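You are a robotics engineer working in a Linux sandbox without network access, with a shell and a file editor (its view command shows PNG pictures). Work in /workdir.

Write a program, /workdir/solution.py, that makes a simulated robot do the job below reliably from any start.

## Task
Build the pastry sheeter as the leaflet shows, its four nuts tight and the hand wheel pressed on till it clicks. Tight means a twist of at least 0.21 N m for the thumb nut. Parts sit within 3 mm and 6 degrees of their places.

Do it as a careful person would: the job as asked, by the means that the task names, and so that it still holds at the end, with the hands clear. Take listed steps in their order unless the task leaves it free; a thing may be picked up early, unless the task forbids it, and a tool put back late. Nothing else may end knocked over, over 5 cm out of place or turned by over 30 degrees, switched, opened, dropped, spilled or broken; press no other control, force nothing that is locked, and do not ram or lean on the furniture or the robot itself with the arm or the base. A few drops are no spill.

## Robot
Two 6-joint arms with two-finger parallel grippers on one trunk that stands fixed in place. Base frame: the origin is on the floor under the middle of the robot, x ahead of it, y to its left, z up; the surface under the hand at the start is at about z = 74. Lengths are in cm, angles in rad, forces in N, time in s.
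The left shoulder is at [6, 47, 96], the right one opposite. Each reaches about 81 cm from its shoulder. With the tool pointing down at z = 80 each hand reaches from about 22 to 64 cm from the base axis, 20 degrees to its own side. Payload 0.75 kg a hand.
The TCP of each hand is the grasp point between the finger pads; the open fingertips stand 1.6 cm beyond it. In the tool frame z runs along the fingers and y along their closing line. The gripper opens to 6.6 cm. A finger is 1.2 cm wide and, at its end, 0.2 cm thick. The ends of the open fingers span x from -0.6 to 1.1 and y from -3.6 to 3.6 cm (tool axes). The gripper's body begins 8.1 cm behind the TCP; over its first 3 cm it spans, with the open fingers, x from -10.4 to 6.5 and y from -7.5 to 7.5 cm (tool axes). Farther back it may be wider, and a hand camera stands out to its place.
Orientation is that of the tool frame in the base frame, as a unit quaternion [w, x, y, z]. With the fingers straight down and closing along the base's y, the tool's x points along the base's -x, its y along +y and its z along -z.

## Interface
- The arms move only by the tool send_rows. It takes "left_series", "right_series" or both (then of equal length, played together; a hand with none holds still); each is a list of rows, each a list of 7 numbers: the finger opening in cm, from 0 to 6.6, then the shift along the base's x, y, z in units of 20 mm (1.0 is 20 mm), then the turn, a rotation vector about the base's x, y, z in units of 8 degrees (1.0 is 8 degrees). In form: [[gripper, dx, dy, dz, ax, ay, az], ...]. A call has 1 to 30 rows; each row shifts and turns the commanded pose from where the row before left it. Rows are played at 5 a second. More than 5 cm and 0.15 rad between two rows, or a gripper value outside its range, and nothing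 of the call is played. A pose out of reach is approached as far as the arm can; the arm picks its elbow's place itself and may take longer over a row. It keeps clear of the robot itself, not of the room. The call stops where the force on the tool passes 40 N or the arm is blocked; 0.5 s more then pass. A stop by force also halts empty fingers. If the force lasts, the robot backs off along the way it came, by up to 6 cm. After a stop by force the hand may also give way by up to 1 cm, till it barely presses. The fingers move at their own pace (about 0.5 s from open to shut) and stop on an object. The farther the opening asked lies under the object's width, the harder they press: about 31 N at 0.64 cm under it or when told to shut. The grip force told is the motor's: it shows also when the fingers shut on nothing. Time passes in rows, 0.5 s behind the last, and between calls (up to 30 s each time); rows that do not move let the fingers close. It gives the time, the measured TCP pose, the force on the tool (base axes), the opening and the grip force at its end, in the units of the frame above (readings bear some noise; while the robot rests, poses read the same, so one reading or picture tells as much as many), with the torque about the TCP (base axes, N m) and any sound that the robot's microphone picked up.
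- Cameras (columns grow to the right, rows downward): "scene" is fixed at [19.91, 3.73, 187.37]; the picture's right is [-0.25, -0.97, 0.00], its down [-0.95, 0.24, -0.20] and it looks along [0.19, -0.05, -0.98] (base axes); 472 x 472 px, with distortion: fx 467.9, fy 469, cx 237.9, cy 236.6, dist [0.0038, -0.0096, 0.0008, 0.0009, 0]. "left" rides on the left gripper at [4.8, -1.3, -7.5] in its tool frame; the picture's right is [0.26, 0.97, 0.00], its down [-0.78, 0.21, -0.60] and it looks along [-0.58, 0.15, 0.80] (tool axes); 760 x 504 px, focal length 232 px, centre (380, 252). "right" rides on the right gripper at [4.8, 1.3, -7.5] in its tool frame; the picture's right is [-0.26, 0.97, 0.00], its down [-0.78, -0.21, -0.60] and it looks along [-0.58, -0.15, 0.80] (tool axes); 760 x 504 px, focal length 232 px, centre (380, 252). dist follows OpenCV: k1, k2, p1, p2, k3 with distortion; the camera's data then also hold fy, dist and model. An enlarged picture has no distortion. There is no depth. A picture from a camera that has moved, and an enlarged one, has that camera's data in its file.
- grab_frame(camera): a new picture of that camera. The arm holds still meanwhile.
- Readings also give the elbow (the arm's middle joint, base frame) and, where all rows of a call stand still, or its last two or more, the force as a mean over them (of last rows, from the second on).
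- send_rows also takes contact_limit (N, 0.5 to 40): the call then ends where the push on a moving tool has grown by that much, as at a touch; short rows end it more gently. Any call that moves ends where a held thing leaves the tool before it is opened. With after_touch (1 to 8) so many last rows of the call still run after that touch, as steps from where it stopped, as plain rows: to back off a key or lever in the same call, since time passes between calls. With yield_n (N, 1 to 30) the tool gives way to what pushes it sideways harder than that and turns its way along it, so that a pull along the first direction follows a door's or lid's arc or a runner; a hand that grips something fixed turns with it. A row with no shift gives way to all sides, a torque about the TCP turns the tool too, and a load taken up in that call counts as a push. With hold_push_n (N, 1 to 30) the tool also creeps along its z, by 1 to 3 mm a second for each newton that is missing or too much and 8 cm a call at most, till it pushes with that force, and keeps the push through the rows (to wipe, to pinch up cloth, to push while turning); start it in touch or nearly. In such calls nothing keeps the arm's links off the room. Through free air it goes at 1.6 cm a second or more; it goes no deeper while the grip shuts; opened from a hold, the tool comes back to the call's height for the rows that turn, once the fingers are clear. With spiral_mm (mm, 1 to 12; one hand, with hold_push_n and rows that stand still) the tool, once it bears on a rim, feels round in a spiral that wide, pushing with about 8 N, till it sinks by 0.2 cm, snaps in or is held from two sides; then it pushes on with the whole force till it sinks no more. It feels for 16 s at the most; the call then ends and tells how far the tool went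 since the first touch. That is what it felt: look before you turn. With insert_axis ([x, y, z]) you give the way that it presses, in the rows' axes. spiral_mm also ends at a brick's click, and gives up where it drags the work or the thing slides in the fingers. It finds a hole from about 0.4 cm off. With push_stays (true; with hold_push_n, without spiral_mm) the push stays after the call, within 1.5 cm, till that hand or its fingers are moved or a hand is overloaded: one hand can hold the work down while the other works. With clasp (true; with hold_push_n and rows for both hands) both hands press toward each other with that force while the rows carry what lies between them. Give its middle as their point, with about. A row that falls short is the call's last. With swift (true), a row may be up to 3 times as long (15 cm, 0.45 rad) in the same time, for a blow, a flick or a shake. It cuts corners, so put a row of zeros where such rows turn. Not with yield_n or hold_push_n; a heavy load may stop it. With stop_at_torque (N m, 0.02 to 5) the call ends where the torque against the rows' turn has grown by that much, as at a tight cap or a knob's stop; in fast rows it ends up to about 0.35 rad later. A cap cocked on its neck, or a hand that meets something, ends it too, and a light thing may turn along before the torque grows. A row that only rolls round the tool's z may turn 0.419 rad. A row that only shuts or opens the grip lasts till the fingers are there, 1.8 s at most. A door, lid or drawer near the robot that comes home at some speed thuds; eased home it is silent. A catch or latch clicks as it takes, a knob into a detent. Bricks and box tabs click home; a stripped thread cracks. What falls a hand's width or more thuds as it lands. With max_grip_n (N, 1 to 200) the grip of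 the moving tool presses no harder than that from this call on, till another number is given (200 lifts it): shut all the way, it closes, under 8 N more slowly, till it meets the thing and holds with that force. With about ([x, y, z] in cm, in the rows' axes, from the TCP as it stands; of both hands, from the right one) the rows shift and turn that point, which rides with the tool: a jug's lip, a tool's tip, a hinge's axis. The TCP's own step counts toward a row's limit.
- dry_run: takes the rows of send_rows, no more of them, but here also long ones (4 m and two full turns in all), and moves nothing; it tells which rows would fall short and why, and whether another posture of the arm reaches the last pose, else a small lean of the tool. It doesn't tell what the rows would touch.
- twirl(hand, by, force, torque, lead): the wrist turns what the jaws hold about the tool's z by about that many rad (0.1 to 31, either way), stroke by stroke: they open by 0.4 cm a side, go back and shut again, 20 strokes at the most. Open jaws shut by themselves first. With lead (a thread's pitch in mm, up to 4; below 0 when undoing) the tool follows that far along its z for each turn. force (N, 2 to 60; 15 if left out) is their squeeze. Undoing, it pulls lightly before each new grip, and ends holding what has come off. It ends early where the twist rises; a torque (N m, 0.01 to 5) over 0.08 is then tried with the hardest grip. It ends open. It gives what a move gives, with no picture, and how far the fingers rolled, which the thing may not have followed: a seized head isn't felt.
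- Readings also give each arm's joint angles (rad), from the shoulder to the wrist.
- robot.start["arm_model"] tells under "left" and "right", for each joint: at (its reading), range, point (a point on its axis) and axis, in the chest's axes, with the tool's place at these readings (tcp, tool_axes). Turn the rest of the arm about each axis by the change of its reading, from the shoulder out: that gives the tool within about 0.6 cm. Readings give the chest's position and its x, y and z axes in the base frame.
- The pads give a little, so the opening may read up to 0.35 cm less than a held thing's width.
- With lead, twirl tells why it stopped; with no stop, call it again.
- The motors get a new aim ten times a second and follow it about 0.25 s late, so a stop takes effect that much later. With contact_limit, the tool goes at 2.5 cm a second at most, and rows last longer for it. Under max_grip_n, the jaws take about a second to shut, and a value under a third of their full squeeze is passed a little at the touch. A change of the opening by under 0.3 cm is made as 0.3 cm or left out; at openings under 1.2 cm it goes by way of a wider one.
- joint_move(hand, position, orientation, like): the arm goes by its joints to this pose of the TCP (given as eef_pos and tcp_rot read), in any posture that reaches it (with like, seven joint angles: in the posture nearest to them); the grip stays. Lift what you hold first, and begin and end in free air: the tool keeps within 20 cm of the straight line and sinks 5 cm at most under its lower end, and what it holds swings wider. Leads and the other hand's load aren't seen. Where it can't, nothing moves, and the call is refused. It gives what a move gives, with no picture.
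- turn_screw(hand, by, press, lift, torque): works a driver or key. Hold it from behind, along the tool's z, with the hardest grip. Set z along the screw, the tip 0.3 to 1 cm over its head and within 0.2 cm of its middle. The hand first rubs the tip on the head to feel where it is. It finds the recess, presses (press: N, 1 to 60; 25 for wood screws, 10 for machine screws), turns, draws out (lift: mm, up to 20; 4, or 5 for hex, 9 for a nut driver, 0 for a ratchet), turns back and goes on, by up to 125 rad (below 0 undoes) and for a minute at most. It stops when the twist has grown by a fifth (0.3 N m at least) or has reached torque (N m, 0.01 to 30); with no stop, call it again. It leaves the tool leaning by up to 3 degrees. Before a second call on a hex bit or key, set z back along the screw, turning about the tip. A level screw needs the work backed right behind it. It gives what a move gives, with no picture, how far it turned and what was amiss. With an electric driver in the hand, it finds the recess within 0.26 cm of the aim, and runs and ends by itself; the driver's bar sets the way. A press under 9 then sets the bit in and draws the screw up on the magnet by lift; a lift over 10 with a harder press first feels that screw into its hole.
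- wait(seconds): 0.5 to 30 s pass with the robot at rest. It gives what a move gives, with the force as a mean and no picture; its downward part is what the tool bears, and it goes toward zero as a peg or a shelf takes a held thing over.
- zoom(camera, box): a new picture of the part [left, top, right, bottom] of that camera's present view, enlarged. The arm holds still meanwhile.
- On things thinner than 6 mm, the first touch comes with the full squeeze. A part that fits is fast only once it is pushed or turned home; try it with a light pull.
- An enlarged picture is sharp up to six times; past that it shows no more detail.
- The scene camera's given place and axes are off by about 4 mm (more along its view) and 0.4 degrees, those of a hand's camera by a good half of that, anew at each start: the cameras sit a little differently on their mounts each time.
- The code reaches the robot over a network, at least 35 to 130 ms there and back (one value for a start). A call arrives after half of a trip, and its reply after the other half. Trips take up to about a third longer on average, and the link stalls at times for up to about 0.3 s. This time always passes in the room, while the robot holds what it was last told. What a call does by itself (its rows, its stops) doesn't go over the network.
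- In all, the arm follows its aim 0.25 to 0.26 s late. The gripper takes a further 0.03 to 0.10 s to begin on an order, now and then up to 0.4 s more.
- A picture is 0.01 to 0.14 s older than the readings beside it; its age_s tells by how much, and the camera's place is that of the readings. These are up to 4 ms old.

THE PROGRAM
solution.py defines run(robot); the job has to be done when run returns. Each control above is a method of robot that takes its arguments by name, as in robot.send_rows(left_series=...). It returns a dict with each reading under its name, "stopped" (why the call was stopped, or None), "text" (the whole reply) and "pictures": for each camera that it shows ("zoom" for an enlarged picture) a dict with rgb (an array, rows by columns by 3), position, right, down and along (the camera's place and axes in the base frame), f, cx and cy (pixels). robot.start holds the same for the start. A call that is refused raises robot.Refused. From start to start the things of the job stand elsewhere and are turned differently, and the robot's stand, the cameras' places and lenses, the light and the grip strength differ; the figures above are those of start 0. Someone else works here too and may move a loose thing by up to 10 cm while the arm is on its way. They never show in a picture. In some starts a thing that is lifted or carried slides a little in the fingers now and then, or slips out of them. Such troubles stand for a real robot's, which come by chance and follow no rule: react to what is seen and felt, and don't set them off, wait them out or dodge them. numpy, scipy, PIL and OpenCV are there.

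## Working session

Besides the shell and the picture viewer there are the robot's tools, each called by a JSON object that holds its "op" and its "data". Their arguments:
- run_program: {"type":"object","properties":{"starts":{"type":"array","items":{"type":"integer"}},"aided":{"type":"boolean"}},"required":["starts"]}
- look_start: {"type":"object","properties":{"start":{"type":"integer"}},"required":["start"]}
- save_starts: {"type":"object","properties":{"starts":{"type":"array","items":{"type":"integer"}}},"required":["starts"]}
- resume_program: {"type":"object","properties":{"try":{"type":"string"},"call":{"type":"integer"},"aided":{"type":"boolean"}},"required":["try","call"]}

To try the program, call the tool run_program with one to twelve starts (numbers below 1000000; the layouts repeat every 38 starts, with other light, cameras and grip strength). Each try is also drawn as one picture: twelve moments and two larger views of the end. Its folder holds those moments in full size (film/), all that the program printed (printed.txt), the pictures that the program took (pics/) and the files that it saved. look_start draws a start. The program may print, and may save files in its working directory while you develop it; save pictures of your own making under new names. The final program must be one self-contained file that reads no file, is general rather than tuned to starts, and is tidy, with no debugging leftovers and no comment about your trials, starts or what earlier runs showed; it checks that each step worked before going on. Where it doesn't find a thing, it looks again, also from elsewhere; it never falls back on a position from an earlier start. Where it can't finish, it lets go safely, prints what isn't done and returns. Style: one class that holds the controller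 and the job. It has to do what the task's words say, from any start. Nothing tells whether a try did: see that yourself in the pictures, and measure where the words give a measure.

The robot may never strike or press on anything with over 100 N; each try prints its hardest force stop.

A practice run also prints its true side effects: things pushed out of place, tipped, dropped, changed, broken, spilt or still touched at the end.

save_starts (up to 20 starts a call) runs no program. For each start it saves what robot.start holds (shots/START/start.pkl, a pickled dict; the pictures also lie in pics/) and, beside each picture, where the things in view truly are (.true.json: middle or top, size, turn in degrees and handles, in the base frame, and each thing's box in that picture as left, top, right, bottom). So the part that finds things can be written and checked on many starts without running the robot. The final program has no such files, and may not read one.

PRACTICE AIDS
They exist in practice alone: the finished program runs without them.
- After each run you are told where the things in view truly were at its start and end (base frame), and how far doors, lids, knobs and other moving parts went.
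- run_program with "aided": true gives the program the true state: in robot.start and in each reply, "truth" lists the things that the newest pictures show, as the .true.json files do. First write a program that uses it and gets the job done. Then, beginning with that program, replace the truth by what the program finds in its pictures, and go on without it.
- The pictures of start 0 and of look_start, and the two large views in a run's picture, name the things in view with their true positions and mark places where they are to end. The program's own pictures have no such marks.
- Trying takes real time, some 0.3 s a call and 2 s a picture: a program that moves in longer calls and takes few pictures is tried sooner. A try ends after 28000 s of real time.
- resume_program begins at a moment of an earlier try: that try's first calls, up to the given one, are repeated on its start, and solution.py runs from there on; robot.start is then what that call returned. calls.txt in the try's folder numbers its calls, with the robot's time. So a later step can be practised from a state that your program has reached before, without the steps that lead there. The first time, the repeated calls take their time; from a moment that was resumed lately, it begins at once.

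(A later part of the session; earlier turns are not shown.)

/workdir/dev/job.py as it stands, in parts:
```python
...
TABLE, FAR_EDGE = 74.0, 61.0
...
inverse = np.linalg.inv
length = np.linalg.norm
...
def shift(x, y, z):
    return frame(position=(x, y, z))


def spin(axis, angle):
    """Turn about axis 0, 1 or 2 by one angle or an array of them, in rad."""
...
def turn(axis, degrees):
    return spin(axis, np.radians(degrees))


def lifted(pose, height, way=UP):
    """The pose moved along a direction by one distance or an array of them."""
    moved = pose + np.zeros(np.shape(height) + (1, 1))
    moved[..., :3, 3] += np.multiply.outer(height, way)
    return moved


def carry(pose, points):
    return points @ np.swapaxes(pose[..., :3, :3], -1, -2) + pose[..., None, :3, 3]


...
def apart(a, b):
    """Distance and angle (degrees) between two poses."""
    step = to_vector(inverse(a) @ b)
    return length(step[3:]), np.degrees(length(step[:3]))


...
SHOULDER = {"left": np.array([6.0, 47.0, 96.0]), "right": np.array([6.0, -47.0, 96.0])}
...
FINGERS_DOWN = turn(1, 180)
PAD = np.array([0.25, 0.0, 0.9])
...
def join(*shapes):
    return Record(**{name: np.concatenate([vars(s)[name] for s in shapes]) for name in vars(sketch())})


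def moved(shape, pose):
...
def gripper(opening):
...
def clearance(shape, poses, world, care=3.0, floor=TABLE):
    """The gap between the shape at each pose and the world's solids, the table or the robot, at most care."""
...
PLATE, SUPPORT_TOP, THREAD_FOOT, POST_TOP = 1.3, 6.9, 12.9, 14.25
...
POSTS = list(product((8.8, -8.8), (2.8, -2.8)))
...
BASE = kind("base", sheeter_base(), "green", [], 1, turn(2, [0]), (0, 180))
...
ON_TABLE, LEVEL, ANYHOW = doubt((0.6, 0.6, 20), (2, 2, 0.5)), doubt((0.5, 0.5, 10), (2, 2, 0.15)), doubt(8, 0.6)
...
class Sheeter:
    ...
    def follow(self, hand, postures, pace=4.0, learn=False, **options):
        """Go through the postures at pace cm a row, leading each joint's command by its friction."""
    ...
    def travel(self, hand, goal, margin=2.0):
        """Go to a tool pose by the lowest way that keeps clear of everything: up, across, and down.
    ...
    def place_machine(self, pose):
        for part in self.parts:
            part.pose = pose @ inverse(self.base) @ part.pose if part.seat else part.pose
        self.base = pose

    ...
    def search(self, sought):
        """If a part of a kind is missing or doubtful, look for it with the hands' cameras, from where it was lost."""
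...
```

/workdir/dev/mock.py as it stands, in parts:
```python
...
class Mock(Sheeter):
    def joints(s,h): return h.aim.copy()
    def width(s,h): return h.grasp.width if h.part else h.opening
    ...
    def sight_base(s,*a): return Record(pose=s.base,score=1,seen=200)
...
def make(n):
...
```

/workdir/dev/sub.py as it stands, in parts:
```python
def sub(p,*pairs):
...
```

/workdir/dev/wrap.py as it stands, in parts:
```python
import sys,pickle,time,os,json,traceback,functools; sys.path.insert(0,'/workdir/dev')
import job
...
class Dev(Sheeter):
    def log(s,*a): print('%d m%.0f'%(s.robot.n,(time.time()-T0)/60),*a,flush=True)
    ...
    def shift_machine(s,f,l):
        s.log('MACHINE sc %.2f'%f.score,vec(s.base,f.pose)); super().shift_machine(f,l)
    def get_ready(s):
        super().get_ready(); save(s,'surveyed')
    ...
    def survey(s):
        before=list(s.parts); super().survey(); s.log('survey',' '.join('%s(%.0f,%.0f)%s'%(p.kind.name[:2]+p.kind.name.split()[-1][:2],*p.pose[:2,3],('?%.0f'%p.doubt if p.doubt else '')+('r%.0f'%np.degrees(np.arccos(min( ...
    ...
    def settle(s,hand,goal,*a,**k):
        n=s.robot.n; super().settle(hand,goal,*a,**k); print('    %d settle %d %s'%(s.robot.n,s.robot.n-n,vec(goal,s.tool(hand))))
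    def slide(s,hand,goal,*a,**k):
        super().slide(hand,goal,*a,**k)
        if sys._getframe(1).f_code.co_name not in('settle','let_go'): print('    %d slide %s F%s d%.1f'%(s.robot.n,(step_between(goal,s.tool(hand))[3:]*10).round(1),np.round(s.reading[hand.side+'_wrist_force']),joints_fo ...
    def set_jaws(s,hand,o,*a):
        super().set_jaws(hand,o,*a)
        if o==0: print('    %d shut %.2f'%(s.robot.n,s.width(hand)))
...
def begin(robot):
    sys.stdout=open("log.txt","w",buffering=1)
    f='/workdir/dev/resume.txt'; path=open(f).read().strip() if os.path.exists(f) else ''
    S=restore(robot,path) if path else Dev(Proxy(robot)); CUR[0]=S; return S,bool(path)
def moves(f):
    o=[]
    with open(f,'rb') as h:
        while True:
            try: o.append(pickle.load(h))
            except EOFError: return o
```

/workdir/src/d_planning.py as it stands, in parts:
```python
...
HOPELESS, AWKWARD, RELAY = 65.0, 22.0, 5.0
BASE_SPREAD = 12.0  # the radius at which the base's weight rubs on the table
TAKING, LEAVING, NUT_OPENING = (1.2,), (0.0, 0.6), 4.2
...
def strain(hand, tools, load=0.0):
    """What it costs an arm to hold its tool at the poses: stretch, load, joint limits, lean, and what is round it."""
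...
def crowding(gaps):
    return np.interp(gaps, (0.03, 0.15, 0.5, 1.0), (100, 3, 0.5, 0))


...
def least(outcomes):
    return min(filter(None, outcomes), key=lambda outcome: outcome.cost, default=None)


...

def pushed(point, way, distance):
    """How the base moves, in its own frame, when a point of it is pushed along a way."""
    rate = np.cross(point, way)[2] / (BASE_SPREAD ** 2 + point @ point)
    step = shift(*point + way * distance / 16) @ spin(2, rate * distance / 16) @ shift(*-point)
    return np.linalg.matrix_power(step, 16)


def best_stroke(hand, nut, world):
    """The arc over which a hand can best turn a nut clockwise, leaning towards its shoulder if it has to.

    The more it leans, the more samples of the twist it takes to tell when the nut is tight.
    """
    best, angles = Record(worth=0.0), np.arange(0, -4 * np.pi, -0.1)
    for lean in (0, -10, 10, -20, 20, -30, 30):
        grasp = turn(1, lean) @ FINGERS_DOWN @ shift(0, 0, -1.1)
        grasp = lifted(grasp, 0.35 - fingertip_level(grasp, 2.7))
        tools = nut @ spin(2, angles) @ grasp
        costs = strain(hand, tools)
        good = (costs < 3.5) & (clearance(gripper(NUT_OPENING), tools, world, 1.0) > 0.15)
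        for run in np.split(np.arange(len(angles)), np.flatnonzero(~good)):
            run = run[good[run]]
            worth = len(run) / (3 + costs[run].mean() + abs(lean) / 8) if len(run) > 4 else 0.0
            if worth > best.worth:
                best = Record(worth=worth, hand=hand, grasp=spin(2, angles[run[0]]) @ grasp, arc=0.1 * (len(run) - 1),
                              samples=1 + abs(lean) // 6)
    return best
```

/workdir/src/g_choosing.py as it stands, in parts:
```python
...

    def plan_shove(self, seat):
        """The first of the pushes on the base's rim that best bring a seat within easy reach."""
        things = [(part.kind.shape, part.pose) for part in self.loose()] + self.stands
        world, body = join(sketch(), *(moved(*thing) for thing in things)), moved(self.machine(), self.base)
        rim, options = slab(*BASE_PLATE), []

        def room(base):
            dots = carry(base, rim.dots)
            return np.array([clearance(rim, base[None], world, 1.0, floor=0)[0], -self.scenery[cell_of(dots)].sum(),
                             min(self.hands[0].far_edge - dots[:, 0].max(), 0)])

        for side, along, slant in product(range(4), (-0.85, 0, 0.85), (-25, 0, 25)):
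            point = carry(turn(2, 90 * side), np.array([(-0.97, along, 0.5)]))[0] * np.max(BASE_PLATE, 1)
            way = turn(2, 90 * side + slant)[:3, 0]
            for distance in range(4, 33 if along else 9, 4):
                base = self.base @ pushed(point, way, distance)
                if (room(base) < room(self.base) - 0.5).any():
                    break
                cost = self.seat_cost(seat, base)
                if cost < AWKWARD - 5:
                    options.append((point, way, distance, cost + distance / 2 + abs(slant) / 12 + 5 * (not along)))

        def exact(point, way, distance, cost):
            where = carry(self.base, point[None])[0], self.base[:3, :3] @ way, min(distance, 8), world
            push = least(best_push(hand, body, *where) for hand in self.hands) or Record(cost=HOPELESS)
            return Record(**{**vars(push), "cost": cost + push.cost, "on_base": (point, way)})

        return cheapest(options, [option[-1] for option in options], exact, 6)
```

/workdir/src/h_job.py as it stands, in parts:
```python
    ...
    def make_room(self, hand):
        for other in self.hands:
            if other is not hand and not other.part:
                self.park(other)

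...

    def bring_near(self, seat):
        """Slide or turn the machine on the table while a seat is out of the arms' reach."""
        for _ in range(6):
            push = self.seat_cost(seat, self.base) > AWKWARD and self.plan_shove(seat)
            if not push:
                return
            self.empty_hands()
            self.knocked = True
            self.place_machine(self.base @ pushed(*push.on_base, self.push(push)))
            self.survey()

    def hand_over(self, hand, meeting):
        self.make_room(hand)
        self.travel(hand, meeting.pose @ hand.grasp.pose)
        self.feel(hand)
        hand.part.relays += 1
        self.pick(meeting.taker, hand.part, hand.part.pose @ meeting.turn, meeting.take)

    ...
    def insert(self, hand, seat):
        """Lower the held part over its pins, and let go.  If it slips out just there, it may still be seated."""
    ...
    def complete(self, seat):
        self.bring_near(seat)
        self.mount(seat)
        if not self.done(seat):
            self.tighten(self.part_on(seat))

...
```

```bash
cd /workdir && export OMP_NUM_THREADS=1 OPENBLAS_NUM_THREADS=1 && cat > /tmp/p.py <<'E'
import sys; sys.path.insert(0,'/workdir/dev')
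from sub import sub
sub('d_planning.py',
('BASE_SPREAD = 12.0','BASE_SPREAD = 10.0'),
(('def pushed(','def best_stroke('),'''def dragged(base, start, end):
    """Where the base comes to lie when a point of it is dragged from one place to another."""
    step = (end - start) * (1, 1, 0) / 16
    for point in start + np.outer(range(16), step):
        arm = (point - base[:3, 3]) * (1, 1, 0)
        base = shift(*point + step) @ spin(2, np.cross(arm, step)[2] / (BASE_SPREAD ** 2 + arm @ arm)) @ shift(*-point) @ base
    return base


def best_drag(hand, base, goal):
    """The post by which a hand best drags the base towards a goal.  Only the arm's first joint is strong enough."""
    shoulder, drags = SHOULDER[hand.side], []
    for post, distance in product(carry(base, np.c_[POSTS, [POST_TOP - 1.8] * 4]), (-6, -3, 3, 6)):
        heading, angle = np.arctan2(*(post - shoulder)[1::-1]), distance / length((post - shoulder)[:2])
        tools = shift(*post) @ spin(2, heading) @ turn(1, np.arange(0, -41, -5)) @ FINGERS_DOWN @ shift(*-PAD)
        costs = strain(hand, lifted(tools, 4.0))
        after = dragged(base, post, shoulder + spin(2, angle)[:3, :3] @ (post - shoulder))
        cost = costs.min() / 3 + np.hypot(*np.multiply(apart(after, goal), (1, 0.25)))
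        drags.append(Record(cost=cost, hand=hand, tool=tools[costs.argmin()], angle=angle, after=after))
    return least(drags)


'''))
sub('g_choosing.py',(('    def plan_shove(',None),''))
sub('h_job.py',
(('    def bring_near(self, seat):','    def hand_over('),'''    def drag(self, drag):
        """Grip a post, and swing the arm about its first joint until the base has followed."""
        hand = drag.hand
        self.make_room(hand)
        self.set_jaws(hand, 2.6)
        self.travel(hand, lifted(drag.tool, 4.0))
        tool = self.sight_base(hand, 1.0, LEVEL).pose @ inverse(self.base) @ drag.tool
        self.settle(hand, lifted(tool, 3.2), 0.2)
        self.slide(hand, tool)
        self.set_jaws(hand, 0.0)
        self.follow(hand, [self.joints(hand)])
        start, post, self.knocked = self.joints(hand)[0], carry(self.tool(hand), PAD[None])[0], True
        while (abs(self.joints(hand)[0] - start) < abs(drag.angle) and self.width(hand) > 0.3
               and length(self.reading[hand.side + "_wrist_force"]) < 37 and abs(hand.aim[0] - start) < abs(drag.angle) + 0.2):
            self.send(hand, [hand.aim + np.copysign(0.012, drag.angle) * np.eye(6)[0]])
        self.place_machine(dragged(self.base, post, carry(self.tool(hand), PAD[None])[0]))
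        self.follow(hand, [self.joints(hand)])
        self.set_jaws(hand, 2.6)
        self.slide(hand, lifted(self.tool(hand), 4.0), 1.5)
        self.shift_machine(self.sight_base(hand, 3.0, LEVEL), 0.0)

    def bring_near(self):
        """Turn the base and draw it nearer, if the arms could not fill all its seats where it stands."""
        heading = np.degrees(np.arctan2(*self.base[1::-1, 0]))
        side = -np.sign(self.base[1, 3]) if abs(heading) < 20 else -np.sign(heading)
        goal = shift(min(self.base[0, 3] - 2, 46), *self.base[1:3, 3]) @ turn(2, -side * max(abs(heading), 75))
        for _ in range(4):
            if np.dot(apart(self.base, goal), (1, 0.2)) < 2.5:
                break
            self.drag(least(best_drag(hand, self.base, goal) for hand in self.hands))
        self.survey()

'''),
('''        self.bring_near(seat)
''',''))
E
python3 /tmp/p.py && ./mk.sh && cat > dev/t1.py <<'E'
from mock import *
for n in (9,23,29,22,32):
    S=make(n); b=S.base; heading=np.degrees(np.arctan2(*b[1::-1,0])); side = -np.sign(b[1, 3]) if abs(heading) < 20 else -np.sign(heading)
    goal = shift(min(b[0, 3] - 2, 46), *b[1:3, 3]) @ turn(2, -side * max(abs(heading), 75)); out=[]
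    for _ in range(12):
        if np.dot(apart(b, goal), (1, 0.2)) < 2.5: break
        d=least(best_drag(h,b,goal) for h in S.hands); m=apart(b,d.after); b=d.after
        out.append('%s(%.0f,%.0f)%.0f f%.2f x%.0f'%(d.hand.side[0],*b[:2,3],np.degrees(np.arctan2(*b[1::-1,0])),m[0]/np.hypot(m[0],np.radians(m[1])*10),carry(b,BASE.shape.corners)[:,0].max()))
    print(n,' | '.join(out))
E
python3 dev/t1.py; cat > solution.py <<'E'
import os; os.environ['OMP_NUM_THREADS']=os.environ['OPENBLAS_NUM_THREADS']='1'
import sys; sys.path.insert(0,'/workdir/dev')
from wrap import *
class X(Dev):
    def send(s,hand,aims,**k):
        try: super().send(hand,aims,**k)
        finally:
            if sys._getframe(1).f_code.co_name=='drag':
                q=s.joints(hand); F=spin(2,-q[0])[:3,:3]@s.reading[hand.side+'_wrist_force']
                print('      F',F.round(),'q %.0f defl %.0f w %.1f z %.1f'%(1000*q[0],1000*(hand.aim[0]-q[0]),s.width(hand),s.tool(hand)[2,3]))
def run(robot):
    s,resumed=begin(robot); s.__class__=X
    try:
        s.get_ready(); s.bring_near()
        s.log('DONE',s.base[:2,3],np.degrees(np.arctan2(*s.base[1::-1,0])))
    except Exception: traceback.print_exc(file=sys.stdout); s.log('FAILED')
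E
```

```text
9 r(48,-13)-17 f0.87 x61 | l(51,-11)-34 f0.76 x65 | r(46,-8)-40 f0.98 x60 | r(50,-12)-48 f0.96 x64 | r(47,-10)-50 f1.00 x61 | r(51,-15)-58 f0.97 x64 | r(48,-13)-58 f1.00 x62 | r(50,-15)-63 f0.95 x63 | r(48,-13)-63 f1.00 x61 | r(49,-15)-68 f0.94 x61 | r(47,-13)-67 f1.00 x59 | r(48,-15)-73 f0.92 x60
23 l(43,11)8 f0.85 x55 | l(46,13)22 f0.86 x60 | r(49,12)39 f0.75 x64 | l(44,9)43 f0.99 x59 | l(48,13)51 f0.98 x62 | l(46,11)52 f1.00 x59 | r(47,11)60 f0.79 x61 | l(49,13)65 f0.94 x62 | l(47,11)64 f1.00 x59 | l(48,13)70 f0.93 x60 | l(46,11)68 f0.99 x58 | l(47,13)74 f0.91 x59
29 l(39,5)11 f0.91 x51 | r(42,4)27 f0.81 x56 | r(45,2)44 f0.74 x59 | r(42,3)60 f0.78 x55 | l(43,5)67 f0.91 x56 | l(42,3)72 f0.94 x54 | r(41,5)65 f0.88 x54 | l(42,6)72 f0.89 x54
22 l(48,-1)-97 f0.96 x59 | r(47,1)-92 f0.93 x56
32 l(50,-2)81 f1.00 x61 | r(49,0)76 f0.95 x61 | l(48,-2)77 f1.00 x59 | r(46,-0)83 f0.91 x56
```

{"op": "run_program", "data": {"starts": [9,22,23,29]}}

```text
start 9: the program ran to its end; ended at 105 s after 72 calls; force stops 0; side effects: sh base is still touched; picture: runs/041_start9/film.png
truly, at the start (base frame, cm): sheeter base middle [51.5, -15.0, 81.1], turned -3.0 degrees; black bearing block middle [31.7, -27.0, 76.1], turned -110.0 degrees; black bearing block middle [33.2, -36.9, 76.1], turned -113.0 degrees; red bearing block middle [65.3, -37.5, 76.2], turned -170.0 degrees; red bearing block middle [30.9, -14.4, 76.2], turned 78.0 degrees; white bearing block middle [33.4, -48.2, 75.2], turned -85.0 degrees; white bearing block middle [33.2, -53.5, 75.2], turned -80.0 degrees; long-axle roller middle [30.4, 16.2, 77.0], turned 180.0 degrees; short-axle roller middle [38.0, 17.7, 77.0], turned 180.0 degrees; steel dough bed middle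 [49.6, 11.1, 75.4], turned -53.0 degrees; yellow dough guide middle [61.0, -28.1, 74.9], turned -112.0 degrees; steel dough bed middle [56.8, 16.5, 75.4], turned -53.0 degrees; yellow dough guide middle [59.7, -38.5, 74.9], turned 174.0 degrees; bridge plate middle [44.1, -39.2, 75.5], turned -88.0 degrees; thumb nut middle [38.1, 1.1, 74.7], turned 142.0 degrees; thumb nut middle [36.7, -7.9, 74.7], turned 84.0 degrees
truly, at the end (base frame, cm): sheeter base middle [51.5, -15.0, 81.1], turned -3.0 degrees; black bearing block middle [31.7, -27.0, 76.1], turned -110.0 degrees; black bearing block middle [33.2, -36.9, 76.1], turned -113.0 degrees; red bearing block middle [65.3, -37.5, 76.2], turned -170.0 degrees; red bearing block middle [30.9, -14.4, 76.2], turned 78.0 degrees; white bearing block middle [33.4, -48.2, 75.2], turned -85.0 degrees; white bearing block middle [33.2, -53.5, 75.2], turned -80.0 degrees; long-axle roller middle [30.4, 16.2, 77.0], turned 180.0 degrees; short-axle roller middle [38.0, 17.7, 77.0], turned 180.0 degrees; steel dough bed middle [49.6, 11.1, 75.4], turned -53.0 degrees; yellow dough guide middle [61.0, -28.1, 74.9], turned -112.0 degrees; steel dough bed middle [56.8, 16.5, 75.4], turned -53.0 degrees; yellow dough guide middle [59.7, -38.5, 74.9], turned 174.0 degrees; bridge plate middle [44.1, -39.2, 75.5], turned -88.0 degrees; thumb nut middle [38.1, 1.1, 74.7], turned 142.0 degrees; thumb nut middle [36.7, -7.9, 74.7], turned 84.0 degrees

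start 22: the program ran to its end; ended at 115 s after 77 calls; force stops 0; side effects: sh base is still touched; picture: runs/041_start22/film.png
truly, at the start (base frame, cm): sheeter base middle [50.1, 1.2, 81.1], turned -93.0 degrees; black bearing block middle [43.3, -14.9, 76.1], turned -86.0 degrees; black bearing block middle [33.7, -19.0, 76.1], turned 94.0 degrees; red bearing block middle [63.3, -15.7, 76.2], turned 141.0 degrees; red bearing block middle [50.2, -43.5, 76.2], turned -86.0 degrees; white bearing block middle [34.5, -33.6, 75.2], turned -79.0 degrees; white bearing block middle [30.8, -39.9, 75.2], turned -61.0 degrees; long-axle roller middle [30.9, 26.6, 77.0], turned 169.0 degrees; short-axle roller middle [38.6, 26.6, 77.0], turned 169.0 degrees; steel dough bed middle [49.5, 29.0, 75.4], turned -101.0 degrees; yellow dough guide middle [72.1, -26.3, 74.9], turned -121.0 degrees; steel dough bed middle [58.3, 27.2, 75.4], turned -101.0 degrees; yellow dough guide middle [56.9, -16.3, 74.9], turned -7.0 degrees; bridge plate middle [45.5, -30.0, 75.5], turned -90.0 degrees; thumb nut middle [35.3, 9.9, 74.7], turned -99.0 degrees; thumb nut middle [30.5, 1.8, 74.7], turned 69.0 degrees
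truly, at the end (base frame, cm): sheeter base middle [50.0, 1.1, 81.1], turned -93.0 degrees; black bearing block middle [43.3, -14.9, 76.1], turned -86.0 degrees; black bearing block middle [33.7, -19.0, 76.1], turned 94.0 degrees; red bearing block middle [63.3, -15.7, 76.2], turned 141.0 degrees; red bearing block middle [50.2, -43.5, 76.2], turned -86.0 degrees; white bearing block middle [34.5, -33.6, 75.2], turned -79.0 degrees; white bearing block middle [30.8, -39.9, 75.2], turned -61.0 degrees; long-axle roller middle [30.9, 26.6, 77.0], turned 169.0 degrees; short-axle roller middle [38.6, 26.6, 77.0], turned 169.0 degrees; steel dough bed middle [49.5, 29.0, 75.4], turned -101.0 degrees; yellow dough guide middle [72.1, -26.3, 74.9], turned -121.0 degrees; steel dough bed middle [58.3, 27.2, 75.4], turned -101.0 degrees; yellow dough guide middle [56.9, -16.3, 74.9], turned -7.0 degrees; bridge plate middle [45.5, -30.0, 75.5], turned -90.0 degrees; thumb nut middle [35.3, 9.9, 74.7], turned -99.0 degrees; thumb nut middle [30.5, 1.8, 74.7], turned 69.0 degrees

start 23: the program ran to its end; ended at 183 s after 148 calls; force stops 0; side effects: sh base is still touched; picture: runs/041_start23/film.png
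truly, at the start (base frame, cm): sheeter base middle [46.7, 12.6, 81.1], turned -7.0 degrees; black bearing block middle [26.0, -2.8, 76.1], turned 85.0 degrees; black bearing block middle [26.7, 2.6, 76.1], turned -93.0 degrees; red bearing block middle [27.0, -13.2, 76.2], turned -96.0 degrees; red bearing block middle [28.5, -17.5, 76.2], turned -90.0 degrees; white bearing block middle [29.3, -22.9, 75.2], turned -96.0 degrees; white bearing block middle [30.7, -28.8, 75.2], turned -93.0 degrees; long-axle roller middle [26.0, 37.2, 77.0], turned -171.0 degrees; short-axle roller middle [33.3, 39.8, 77.0], turned -171.0 degrees; steel dough bed middle [44.5, 43.3, 75.4], turned -84.0 degrees; yellow dough guide middle [44.3, -4.0, 74.9], turned 90.0 degrees; steel dough bed middle [53.4, 44.2, 75.4], turned -84.0 degrees; yellow dough guide middle [59.2, -28.6, 74.9], turned 86.0 degrees; bridge plate middle [43.0, -18.6, 75.5], turned -103.0 degrees; thumb nut middle [24.6, 8.0, 74.7], turned -114.0 degrees; thumb nut middle [31.0, 14.2, 74.7], turned 153.0 degrees
truly, at the end (base frame, cm): sheeter base middle [45.7, 12.3, 81.1], turned 4.0 degrees; black bearing block middle [26.0, -2.8, 76.1], turned 85.0 degrees; black bearing block middle [26.7, 2.6, 76.1], turned -93.0 degrees; red bearing block middle [27.0, -13.2, 76.2], turned -96.0 degrees; red bearing block middle [28.5, -17.5, 76.2], turned -90.0 degrees; white bearing block middle [29.3, -22.9, 75.2], turned -96.0 degrees; white bearing block middle [30.7, -28.8, 75.2], turned -93.0 degrees; long-axle roller middle [26.0, 37.2, 77.0], turned -171.0 degrees; short-axle roller middle [33.3, 39.8, 77.0], turned -171.0 degrees; steel dough bed middle [44.5, 43.3, 75.4], turned -84.0 degrees; yellow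 dough guide middle [44.3, -4.0, 74.9], turned 90.0 degrees; steel dough bed middle [53.4, 44.2, 75.4], turned -84.0 degrees; yellow dough guide middle [59.2, -28.6, 74.9], turned 86.0 degrees; bridge plate middle [43.0, -18.6, 75.5], turned -103.0 degrees; thumb nut middle [24.6, 8.0, 74.7], turned -114.0 degrees; thumb nut middle [31.0, 14.2, 74.7], turned 153.0 degrees

start 29: the program ran to its end; ended at 117 s after 80 calls; force stops 0; side effects: sh base is still touched; picture: runs/041_start29/film.png
truly, at the start (base frame, cm): sheeter base middle [43.2, 6.0, 81.1], turned -1.0 degrees; black bearing block middle [30.6, -7.4, 76.1], turned 109.0 degrees; black bearing block middle [27.1, -15.5, 76.1], turned -110.0 degrees; red bearing block middle [29.3, -22.8, 76.2], turned -102.0 degrees; red bearing block middle [26.5, -31.2, 76.2], turned -78.0 degrees; white bearing block middle [51.9, -31.6, 75.2], turned -31.0 degrees; white bearing block middle [25.6, -38.5, 75.2], turned -90.0 degrees; long-axle roller middle [24.8, 29.6, 77.0], turned -177.0 degrees; short-axle roller middle [32.3, 31.4, 77.0], turned -177.0 degrees; steel dough bed middle [45.8, 29.6, 75.4], turned -96.0 degrees; yellow dough guide middle [56.8, -11.8, 74.9], turned 78.0 degrees; steel dough bed middle [54.8, 28.7, 75.4], turned -96.0 degrees; yellow dough guide middle [59.7, -30.7, 74.9], turned 112.0 degrees; bridge plate middle [39.9, -23.5, 75.5], turned -92.0 degrees; thumb nut middle [28.5, 11.9, 74.7], turned -11.0 degrees; thumb nut middle [26.9, -1.5, 74.7], turned 45.0 degrees
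truly, at the end (base frame, cm): sheeter base middle [43.0, 6.0, 81.1], turned 0.0 degrees; black bearing block middle [30.6, -7.4, 76.1], turned 109.0 degrees; black bearing block middle [27.1, -15.5, 76.1], turned -110.0 degrees; red bearing block middle [29.3, -22.8, 76.2], turned -102.0 degrees; red bearing block middle [26.5, -31.2, 76.2], turned -78.0 degrees; white bearing block middle [51.9, -31.6, 75.2], turned -31.0 degrees; white bearing block middle [25.6, -38.5, 75.2], turned -90.0 degrees; long-axle roller middle [24.8, 29.6, 77.0], turned -177.0 degrees; short-axle roller middle [32.3, 31.4, 77.0], turned -177.0 degrees; steel dough bed middle [45.8, 29.6, 75.4], turned -96.0 degrees; yellow dough guide middle [56.8, -11.8, 74.9], turned 78.0 degrees; steel dough bed middle [54.8, 28.7, 75.4], turned -96.0 degrees; yellow dough guide middle [59.7, -30.7, 74.9], turned 112.0 degrees; bridge plate middle [39.9, -23.5, 75.5], turned -92.0 degrees; thumb nut middle [28.5, 11.9, 74.7], turned -11.0 degrees; thumb nut middle [26.9, -1.5, 74.7], turned 45.0 degrees
```

```bash
cd /workdir; ls runs | tail -4; for d in $(ls -d runs/04[1-9]*); do echo == $d; grep -v 'settle\|left \[\|right \[' $d/log.txt | sed -n '/survey/,$p' | cut -c1-90 | awk '/ F \[/{c++; if(c%3) next} {print}' | head -32; done
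```

```text
041_start22
041_start23
041_start29
041_start9
== runs/041_start22
57 m2 survey brpl(46,-30) dobe(50,29) dobe(59,27) loro(31,28) shro(39,27)?1 hawh(56,-37) r
    61 sight_base base sc 0.66 n 434 mm[ 0.6 -0.3 -0.9] deg[-0.   0.   0.3]
    63 slide [-0.6  0.3 -0.6] F[ 2. -3.  6.] d55.4
    64 shut 0.76
      F [-1.  8. -0.] q -906 defl -34 w 0.8 z 87.1
      F [ 1. 16. -2.] q -908 defl -68 w 0.8 z 87.1
      F [-2. 23. -2.] q -911 defl -101 w 0.8 z 87.1
   STOP 77 send_rows stopped in row 1 (left hand): the arm was blocked; the commanded pose
      F [ 9. -0.  1.] q -909 defl 0 w 0.8 z 87.1
Traceback (most recent call last):
  File "solution.py", line 14, in run
    s.get_ready(); s.bring_near()
                   ~~~~~~~~~~~~^^
  File "/workdir/dev/job.py", line 1891, in bring_near
    self.drag(least(best_drag(hand, self.base, goal) for hand in self.hands))
    ~~~~~~~~~^^^^^^^^^^^^^^^^^^^^^^^^^^^^^^^^^^^^^^^^^^^^^^^^^^^^^^^^^^^^^^^^
  File "/workdir/dev/job.py", line 1876, in drag
    self.send(hand, [hand.aim + np.copysign(0.012, drag.angle) * np.eye(6)[0]])
    ~~~~~~~~~^^^^^^^^^^^^^^^^^^^^^^^^^^^^^^^^^^^^^^^^^^^^^^^^^^^^^^^^^^^^^^^^^^
  File "solution.py", line 6, in send
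    try: super().send(hand,aims,**k)
         ~~~~~~~~~~~~^^^^^^^^^^^^^^^
  File "/workdir/dev/wrap.py", line 61, in send
    try: super().send(hand,aims,**k)
         ~~~~~~~~~~~~^^^^^^^^^^^^^^^
  File "/workdir/dev/job.py", line 1154, in send
    raise RuntimeError(self.reading["stopped"] or f"the {hand.side} arm fell short")
RuntimeError: stopped in row 1 (left hand): the arm was blocked; the commanded pose is now
77 m2 FAILED
== runs/041_start23
50 m2 survey brpl(44,-19) dobe(45,43) dobe(54,44) loro(26,38)?0 shro(34,39) hawh(58,-16) r
    54 sight_base base sc 0.69 n 812 mm[-0.2  0.   0.1] deg[-0. -0. -0.]
    56 slide [-1.  -0.3 -0.6] F[ 3. -2.  6.] d47.0
    57 shut 0.78
      F [-1. 11. -1.] q -760 defl -31 w 0.8 z 87.2
      F [-5. 20. -2.] q -771 defl -56 w 0.8 z 87.2
      F [-1. 19. -1.] q -808 defl -55 w 0.8 z 87.1
      F [ 8. 28.  3.] q -808 defl -91 w 0.8 z 87.1
      F [-4. 37.  1.] q -808 defl -127 w 0.8 z 87.1
    76 slide [-0.9  1.1 -3.1] F[ -2.   1. -10.] d48.0
    77 sight_base base sc 0.70 n 659 mm[ 0.2 -1.3  0.3] deg[-0.  -0.1  0.8]
77 m2 MACHINE sc 0.70 mm[ 0.2 -1.3  0.3] deg[-0.  -0.1  0.8]
    81 sight_base base sc 0.72 n 680 mm[0.1 0.5 0.6] deg[ 0.  -0.1 -0. ]
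    83 slide [-0.6  0.3  1.4] F[ 3. -2.  7.] d46.8
    84 shut 0.78
      F [-10.  10.  -7.] q -800 defl -30 w 0.8 z 87.5
      F [-12.  19.  -5.] q -812 defl -54 w 0.8 z 87.5
      F [-8. 24. -1.] q -836 defl -66 w 0.8 z 87.5
      F [ 2. 32.  0.] q -836 defl -102 w 0.8 z 87.5
    102 slide [-0.8  1.2 -2.3] F[ -1.   0. -10.] d48.0
    103 sight_base base sc 0.71 n 609 mm[ 0.9 -0.2  0. ] deg[-0.  -0.1  0.6]
103 m3 MACHINE sc 0.71 mm[ 0.9 -0.2  0. ] deg[-0.  -0.1  0.6]
    107 sight_base base sc 0.65 n 481 mm[-0.6 -0.1 -0.3] deg[0.  0.3 0.2]
    109 slide [-0.7 -0.4  0.7] F[ 4. -2.  7.] d54.3
    110 shut 0.78
      F [ 9. -3. -4.] q -671 defl 11 w 0.8 z 87.4
      F [ 17. -12.   0.] q -668 defl 44 w 0.8 z 87.3
      F [ -2. -19.  -5.] q -665 defl 77 w 0.8 z 87.3
      F [  4. -23.  -7.] q -650 defl 98 w 0.8 z 87.3
      F [ 24. -30.   3.] q -646 defl 131 w 0.8 z 87.3
    127 slide [-0.4  1.3 -3.8] F[-1.  2. -9.] d55.2
    128 sight_base base sc 0.65 n 491 mm[-1.   0.2 -0.4] deg[-0.   0.3  0.2]
== runs/041_start29
59 m2 survey brpl(41,-24) dobe(46,30) dobe(55,29) loro(25,31)?0 shro(33,31)?1 hawh(57,-19)
    63 sight_base base sc 0.66 n 582 mm[ 0.5 -0.1  0.1] deg[0.1 0.  0.1]
    65 slide [ 0.   0.1 -0.6] F[ 3. -2.  6.] d49.4
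    66 shut 0.78
      F [-1.  9. -3.] q -909 defl -29 w 0.8 z 87.3
      F [ 3. 19. -2.] q -915 defl -58 w 0.8 z 87.3
      F [ 3. 26.  0.] q -924 defl -85 w 0.8 z 87.3
      F [-2. 34. -1.] q -925 defl -121 w 0.8 z 87.3
   STOP 80 send_rows stopped in row 1 (left hand): the arm was blocked; the commanded pose
Traceback (most recent call last):
  File "solution.py", line 14, in run
    s.get_ready(); s.bring_near()
                   ~~~~~~~~~~~~^^
  File "/workdir/dev/job.py", line 1891, in bring_near
    self.drag(least(best_drag(hand, self.base, goal) for hand in self.hands))
    ~~~~~~~~~^^^^^^^^^^^^^^^^^^^^^^^^^^^^^^^^^^^^^^^^^^^^^^^^^^^^^^^^^^^^^^^^
  File "/workdir/dev/job.py", line 1876, in drag
    self.send(hand, [hand.aim + np.copysign(0.012, drag.angle) * np.eye(6)[0]])
    ~~~~~~~~~^^^^^^^^^^^^^^^^^^^^^^^^^^^^^^^^^^^^^^^^^^^^^^^^^^^^^^^^^^^^^^^^^^
  File "solution.py", line 6, in send
    try: super().send(hand,aims,**k)
         ~~~~~~~~~~~~^^^^^^^^^^^^^^^
  File "/workdir/dev/wrap.py", line 61, in send
    try: super().send(hand,aims,**k)
         ~~~~~~~~~~~~^^^^^^^^^^^^^^^
  File "/workdir/dev/job.py", line 1154, in send
    raise RuntimeError(self.reading["stopped"] or f"the {hand.side} arm fell short")
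RuntimeError: stopped in row 1 (left hand): the arm was blocked; the commanded pose is now
80 m2 FAILED
== runs/041_start9
50 m2 survey brpl(44,-39) dobe(49,11) dobe(57,16) loro(30,18) shro(38,18)?1 hawh(57,-49) r
    54 sight_base base sc 0.62 n 727 mm[ 0.5 -0.5 -0.3] deg[-0.3 -0.1 -0. ]
    56 slide [-0.3  0.6 -0.5] F[3. 2. 6.] d48.3
    57 shut 0.78
      F [ -5. -10.  -3.] q 709 defl 31 w 0.8 z 87.3
      F [  0. -19.  -1.] q 722 defl 53 w 0.8 z 87.3
      F [ -5. -26.  -2.] q 728 defl 83 w 0.8 z 87.3
      F [ -2. -34.  -1.] q 728 defl 119 w 0.8 z 87.3
   STOP 72 send_rows stopped in row 1 (right hand): the arm was blocked; the commanded pos
Traceback (most recent call last):
  File "solution.py", line 14, in run
    s.get_ready(); s.bring_near()
                   ~~~~~~~~~~~~^^
  File "/workdir/dev/job.py", line 1891, in bring_near
    self.drag(least(best_drag(hand, self.base, goal) for hand in self.hands))
    ~~~~~~~~~^^^^^^^^^^^^^^^^^^^^^^^^^^^^^^^^^^^^^^^^^^^^^^^^^^^^^^^^^^^^^^^^
  File "/workdir/dev/job.py", line 1876, in drag
    self.send(hand, [hand.aim + np.copysign(0.012, drag.angle) * np.eye(6)[0]])
    ~~~~~~~~~^^^^^^^^^^^^^^^^^^^^^^^^^^^^^^^^^^^^^^^^^^^^^^^^^^^^^^^^^^^^^^^^^^
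  File "solution.py", line 6, in send
    try: super().send(hand,aims,**k)
         ~~~~~~~~~~~~^^^^^^^^^^^^^^^
  File "/workdir/dev/wrap.py", line 61, in send
    try: super().send(hand,aims,**k)
         ~~~~~~~~~~~~^^^^^^^^^^^^^^^
  File "/workdir/dev/job.py", line 1154, in send
    raise RuntimeError(self.reading["stopped"] or f"the {hand.side} arm fell short")
RuntimeError: stopped in row 1 (right hand): the arm was blocked; the commanded pose is no
72 m2 FAILED
```

```bash
cd /workdir && export OMP_NUM_THREADS=1 OPENBLAS_NUM_THREADS=1 && cat > dev/t1.py <<'E'
from wrap import *
for d,r in (('041_start23',range(58,75)),('041_start9',range(58,73,2))):
    for m in moves(f'runs/{d}/moves.pkl'):
        if m['n'] in r:
            R=spin(2,-m['q'][0])[:3,:3]; print(d[-2:],m['n'],'q',(1000*m['q']).round(),'F',(R@m['F']).round(),'T',(R@m['T']).round(1))
E
python3 dev/t1.py; grep -v 'settle' runs/041_start23/log.txt | tail -22 | cut -c1-90 | awk 'NR%2'
```

```text
23 58 q [-755.  455. 1567.   31. 1166.   -7.] F [-7. -0. -3.] T [-0.  -0.5  0. ]
23 59 q [-757.  455. 1567.   36. 1166.   -9.] F [6. 4. 1.] T [-0.3  0.4  0. ]
23 60 q [-757.  454. 1568.   37. 1166.  -10.] F [-2.  7.  0.] T [-0.3 -0.3  0.1]
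23 61 q [-760.  453. 1569.   44. 1166.   -9.] F [-1. 11. -1.] T [-0.4 -0.5  0.1]
23 62 q [-766.  453. 1570.   56. 1165.  -11.] F [ 0. 13. -4.] T [-0.5 -0.3  0.1]
23 63 q [-767.  453. 1570.   59. 1166.  -10.] F [ 9. 17. -0.] T [-0.4  0.2  0.2]
23 64 q [-771.  453. 1569.   66. 1167.   -7.] F [-5. 20. -2.] T [-0.4 -0.5  0.2]
23 65 q [-783.  455. 1569.   70. 1169.   -7.] F [ 2. 18. -6.] T [-0.  -0.3  0. ]
23 66 q [-792.  455. 1569.   73. 1170.   -9.] F [ 5. 22. -1.] T [-0.4  0.1  0.1]
23 67 q [-808.  456. 1569.   77. 1174.   -9.] F [-1. 19. -1.] T [-0.1 -0.1  0. ]
23 68 q [-808.  456. 1569.   75. 1173.   -7.] F [14. 23.  4.] T [-0.4  0.4  0.2]
23 69 q [-808.  456. 1569.   75. 1173.   -6.] F [11. 26.  3.] T [-0.4  0.4  0.2]
23 70 q [-808.  456. 1570.   75. 1173.   -6.] F [ 8. 28.  3.] T [-0.4  0.3  0.1]
23 71 q [-808.  455. 1570.   75. 1173.   -6.] F [12. 32.  4.] T [-0.4  0.6  0.1]
23 72 q [-808.  455. 1570.   75. 1173.   -6.] F [-6. 34. -2.] T [-0.3 -0.5  0.1]
23 73 q [-808.  455. 1571.   76. 1173.   -6.] F [-4. 37.  1.] T [-0.2 -0.2  0. ]
23 74 q [-811.  457. 1568.   73. 1173.   -1.] F [19. -0.  0.] T [-0.2  0.4 -0. ]
t9 58 q [ 704.  502. 1488.  -37. 1126.   -5.] F [ 4. -1. -0.] T [0.3 0.2 0. ]
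t9 60 q [ 706.  503. 1487.  -42. 1126.   -0.] F [-9. -7. -3.] T [ 0.3 -0.5 -0.1]
t9 62 q [ 713.  503. 1487.  -59. 1127.    0.] F [ -2. -13.  -3.] T [ 0.3 -0.1 -0.1]
t9 64 q [ 722.  503. 1487.  -76. 1127.    2.] F [  0. -19.  -1.] T [ 0.3 -0.1  0. ]
t9 66 q [ 728.  504. 1487.  -86. 1127.    2.] F [  1. -23.  -2.] T [ 0.3 -0.2 -0. ]
t9 68 q [ 728.  504. 1486.  -86. 1127.   -3.] F [ -0. -28.  -2.] T [ 0.  -0.4  0. ]
t9 70 q [ 728.  504. 1485.  -86. 1127.   -3.] F [ -2. -34.  -1.] T [ 0.1 -0.4  0.1]
t9 72 q [ 727.  503. 1488.  -89. 1127.   -5.] F [-11.  -2.  -2.] T [ 0.2 -0.1  0.1]
   STOP 148 send_rows stopped in row 1 (left hand): the arm was blocked; the commanded pos
Traceback (most recent call last):
  File "/workdir/dev/job.py", line 1891, in bring_near
    self.send(hand, [hand.aim + np.copysign(0.012, drag.angle) * np.eye(6)[0]])
  File "solution.py", line 6, in send
    try: super().send(hand,aims,**k)
  File "/workdir/dev/job.py", line 1154, in send
RuntimeError: stopped in row 1 (left hand): the arm was blocked; the commanded pose is now
```

```bash
cd /workdir && export OMP_NUM_THREADS=1 OPENBLAS_NUM_THREADS=1 && cat > /tmp/p.py <<'E'
import sys; sys.path.insert(0,'/workdir/dev')
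from sub import sub
sub('d_planning.py',
(('def best_drag(','def best_stroke('),'''def best_drag(hand, base, goal):
    """The post by which a hand best drags the base towards a goal.  Only the arm's first joint is strong enough."""
    shoulder, body, drags = SHOULDER[hand.side], moved(BASE.shape, base), []
    leans = turn(2, [-30, -15, 0, 15, 30])[:, None, None] @ turn(1, [-25, -35, -45])[:, None] @ turn(2, [0, 180])
    holds = lifted(leans.reshape(-1, 1, 4, 4) @ FINGERS_DOWN @ shift(*-PAD), np.arange(3.0, 10)).reshape(-1, 4, 4)
    for post in carry(base, np.c_[POSTS, [0] * 4]):
        tools = shift(*post) @ spin(2, np.arctan2(*(post - shoulder)[1::-1])) @ holds
        gaps = np.min([clearance(gripper(1.8), tools @ shift(0, 0, -back), body, 1.0) for back in (0, 2, 4)], 0)
        costs = strain(hand, tools) + crowding(gaps) + (tools[:, 2, 3] - TABLE) ** 2 / 12
        for distance in (-6, -3, 3, 6):
            angle = distance / length((post - shoulder)[:2])
            after = dragged(base, post, shoulder + spin(2, angle)[:3, :3] @ (post - shoulder))
            cost = costs.min() / 6 + np.hypot(*np.multiply(apart(after, goal), (1, 0.25)))
            drags.append(Record(cost=cost, hand=hand, tool=tools[costs.argmin()], angle=angle, after=after))
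    return least(drags)


'''))
sub('h_job.py',
(('        self.set_jaws(hand, 2.6)\n        self.travel','        self.set_jaws(hand, 0.0)\n        self.follow'),'''        self.set_jaws(hand, 1.8)
        self.travel(hand, drag.tool @ shift(0, 0, -6))
        tool = self.sight_base(hand, 1.0, LEVEL).pose @ inverse(self.base) @ drag.tool
        hand.way_out = -tool[:3, 2]
        self.settle(hand, tool @ shift(0, 0, -3.5), 0.15, hand.way_out)
        self.slide(hand, tool)
'''),
('''               and length(self.reading[hand.side + "_wrist_force"]) < 37 and abs(hand.aim[0] - start) < abs(drag.angle) + 0.2):''',
'''               and length(self.reading[hand.side + "_wrist_force"]) < 36
               and abs(hand.aim[0] - self.joints(hand)[0]) * length((post - SHOULDER[hand.side])[:2]) < 6):'''),
('''        self.set_jaws(hand, 2.6)
        self.slide(hand, lifted(self.tool(hand), 4.0), 1.5)
        self.shift''','''        self.set_jaws(hand, 1.8)
        self.slide(hand, self.tool(hand) @ shift(0, 0, -6), 1.5)
        self.shift'''))
E
python3 /tmp/p.py && ./mk.sh && cat > dev/t1.py <<'E'
from mock import *
for n in (9,23,29,22):
    S=make(n); b=S.base; heading=np.degrees(np.arctan2(*b[1::-1,0])); side = -np.sign(b[1, 3]) if abs(heading) < 20 else -np.sign(heading)
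    goal = shift(min(b[0, 3] - 2, 46), *b[1:3, 3]) @ turn(2, -side * max(abs(heading), 75)); out=[]
    for _ in range(4):
        if np.dot(apart(b, goal), (1, 0.2)) < 2.5: break
        d=least(best_drag(h,b,goal) for h in S.hands); m=apart(b,d.after); b=d.after
        out.append('%s(%.0f,%.0f)%.0f f%.2f z%.0f'%(d.hand.side[0],*b[:2,3],np.degrees(np.arctan2(*b[1::-1,0])),m[0]/np.hypot(m[0],np.radians(m[1])*10),d.tool[2,3]-74.7))
    print(n,' | '.join(out))
E
python3 dev/t1.py
```

```text
9 r(48,-13)-17 f0.87 z4 | l(51,-11)-34 f0.76 z3 | l(53,-9)-50 f0.75 z3 | l(51,-10)-43 f0.82 z3
23 l(43,11)8 f0.85 z3 | r(47,10)23 f0.83 z3 | r(50,8)40 f0.74 z3 | r(51,7)48 f0.76 z3
29 l(39,5)11 f0.91 z3 | r(42,4)27 f0.81 z3 | r(40,5)44 f0.74 z8 | r(43,4)59 f0.82 z3
22 l(49,-1)-90 f0.98 z3 | r(47,1)-94 f0.98 z3
```

{"op": "run_program", "data": {"starts": [9,29]}}

```text
start 9: the program ran to its end; ended at 106 s after 69 calls; force stops 1, the hardest at 40 N; side effects: sh base is still touched; picture: runs/042_start9/film.png
truly, at the start (base frame, cm): sheeter base middle [51.5, -15.0, 81.1], turned -3.0 degrees; black bearing block middle [31.7, -27.0, 76.1], turned -110.0 degrees; black bearing block middle [33.2, -36.9, 76.1], turned -113.0 degrees; red bearing block middle [65.3, -37.5, 76.2], turned -170.0 degrees; red bearing block middle [30.9, -14.4, 76.2], turned 78.0 degrees; white bearing block middle [33.4, -48.2, 75.2], turned -85.0 degrees; white bearing block middle [33.2, -53.5, 75.2], turned -80.0 degrees; long-axle roller middle [30.4, 16.2, 77.0], turned 180.0 degrees; short-axle roller middle [38.0, 17.7, 77.0], turned 180.0 degrees; steel dough bed middle [49.6, 11.1, 75.4], turned -53.0 degrees; yellow dough guide middle [61.0,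 -28.1, 74.9], turned -112.0 degrees; steel dough bed middle [56.8, 16.5, 75.4], turned -53.0 degrees; yellow dough guide middle [59.7, -38.5, 74.9], turned 174.0 degrees; bridge plate middle [44.1, -39.2, 75.5], turned -88.0 degrees; thumb nut middle [38.1, 1.1, 74.7], turned 142.0 degrees; thumb nut middle [36.7, -7.9, 74.7], turned 84.0 degrees
truly, at the end (base frame, cm): sheeter base middle [51.1, -14.8, 81.1], turned -4.0 degrees; black bearing block middle [31.7, -27.0, 76.1], turned -110.0 degrees; black bearing block middle [33.2, -36.9, 76.1], turned -113.0 degrees; red bearing block middle [65.3, -37.5, 76.2], turned -170.0 degrees; red bearing block middle [30.9, -14.4, 76.2], turned 78.0 degrees; white bearing block middle [33.4, -48.2, 75.2], turned -85.0 degrees; white bearing block middle [33.2, -53.5, 75.2], turned -80.0 degrees; long-axle roller middle [30.4, 16.2, 77.0], turned 180.0 degrees; short-axle roller middle [38.0, 17.7, 77.0], turned 180.0 degrees; steel dough bed middle [49.6, 11.1, 75.4], turned -53.0 degrees; yellow dough guide middle [61.0, -28.1, 74.9], turned -112.0 degrees; steel dough bed middle [56.8, 16.5, 75.4], turned -53.0 degrees; yellow dough guide middle [59.7, -38.5, 74.9], turned 174.0 degrees; bridge plate middle [44.1, -39.2, 75.5], turned -88.0 degrees; thumb nut middle [38.1, 1.1, 74.7], turned 142.0 degrees; thumb nut middle [36.7, -7.9, 74.7], turned 84.0 degrees

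start 29: the program ran to its end; ended at 143 s after 102 calls; force stops 1, the hardest at 40 N; side effects: sh base is still touched; picture: runs/042_start29/film.png
truly, at the start (base frame, cm): sheeter base middle [43.2, 6.0, 81.1], turned -1.0 degrees; black bearing block middle [30.6, -7.4, 76.1], turned 109.0 degrees; black bearing block middle [27.1, -15.5, 76.1], turned -110.0 degrees; red bearing block middle [29.3, -22.8, 76.2], turned -102.0 degrees; red bearing block middle [26.5, -31.2, 76.2], turned -78.0 degrees; white bearing block middle [51.9, -31.6, 75.2], turned -31.0 degrees; white bearing block middle [25.6, -38.5, 75.2], turned -90.0 degrees; long-axle roller middle [24.8, 29.6, 77.0], turned -177.0 degrees; short-axle roller middle [32.3, 31.4, 77.0], turned -177.0 degrees; steel dough bed middle [45.8, 29.6, 75.4], turned -96.0 degrees; yellow dough guide middle [56.8, -11.8, 74.9], turned 78.0 degrees; steel dough bed middle [54.8, 28.7, 75.4], turned -96.0 degrees; yellow dough guide middle [59.7, -30.7, 74.9], turned 112.0 degrees; bridge plate middle [39.9, -23.5, 75.5], turned -92.0 degrees; thumb nut middle [28.5, 11.9, 74.7], turned -11.0 degrees; thumb nut middle [26.9, -1.5, 74.7], turned 45.0 degrees
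truly, at the end (base frame, cm): sheeter base middle [43.0, 5.9, 81.1], turned 0.0 degrees; black bearing block middle [30.6, -7.4, 76.1], turned 109.0 degrees; black bearing block middle [27.1, -15.5, 76.1], turned -110.0 degrees; red bearing block middle [29.3, -22.8, 76.2], turned -102.0 degrees; red bearing block middle [26.5, -31.2, 76.2], turned -78.0 degrees; white bearing block middle [51.9, -31.6, 75.2], turned -31.0 degrees; white bearing block middle [25.6, -38.5, 75.2], turned -90.0 degrees; long-axle roller middle [24.8, 29.6, 77.0], turned -177.0 degrees; short-axle roller middle [32.3, 31.4, 77.0], turned -177.0 degrees; steel dough bed middle [45.8, 29.6, 75.4], turned -96.0 degrees; yellow dough guide middle [56.8, -11.8, 74.9], turned 78.0 degrees; steel dough bed middle [54.8, 28.7, 75.4], turned -96.0 degrees; yellow dough guide middle [59.7, -30.7, 74.9], turned 112.0 degrees; bridge plate middle [39.9, -23.5, 75.5], turned -92.0 degrees; thumb nut middle [28.5, 11.9, 74.7], turned -11.0 degrees; thumb nut middle [26.9, -1.5, 74.7], turned 45.0 degrees
```

```bash
cd /workdir; cat > dev/dr.py <<'E'
import sys,re,glob
for d in sorted(glob.glob('runs/%s*'%sys.argv[1])):
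    print('==',d); row=[]
    for l in open(d+'/log.txt'):
        m=re.match(r'\s+F \[(.*)\] q (\S+)',l)
        if m: row.append((abs(float(m[1].split()[1])),int(m[2]))); continue
        if row: print('  ',' '.join('%.0f:%d'%(f,abs(q-row[0][1])) for f,q in row[2::2])); row=[]
        if re.search('MACHINE|STOP|DONE|FAILED|rouble|HEARD',l): print(l.rstrip()[:110])
E
python3 dev/dr.py 042
```

```text
== runs/042_start29
   12:0 20:2 27:5 32:5 38:6
82 m2 MACHINE sc 0.64 mm[ 1.9 -0.8  0.3] deg[ 0.1 -0.1  0.3]
   10:1 19:3 25:7 27:12 34:13
   STOP 102 send_rows stopped in row 1 (left hand): the force on the tool passed its limit at 40 N (the readin
   
102 m3 FAILED
== runs/042_start9
   12:3 15:12 21:22 30:22 34:23
   STOP 69 send_rows stopped in row 1 (right hand): the force on the tool passed its limit at 40 N (the readin
   
69 m2 FAILED
```

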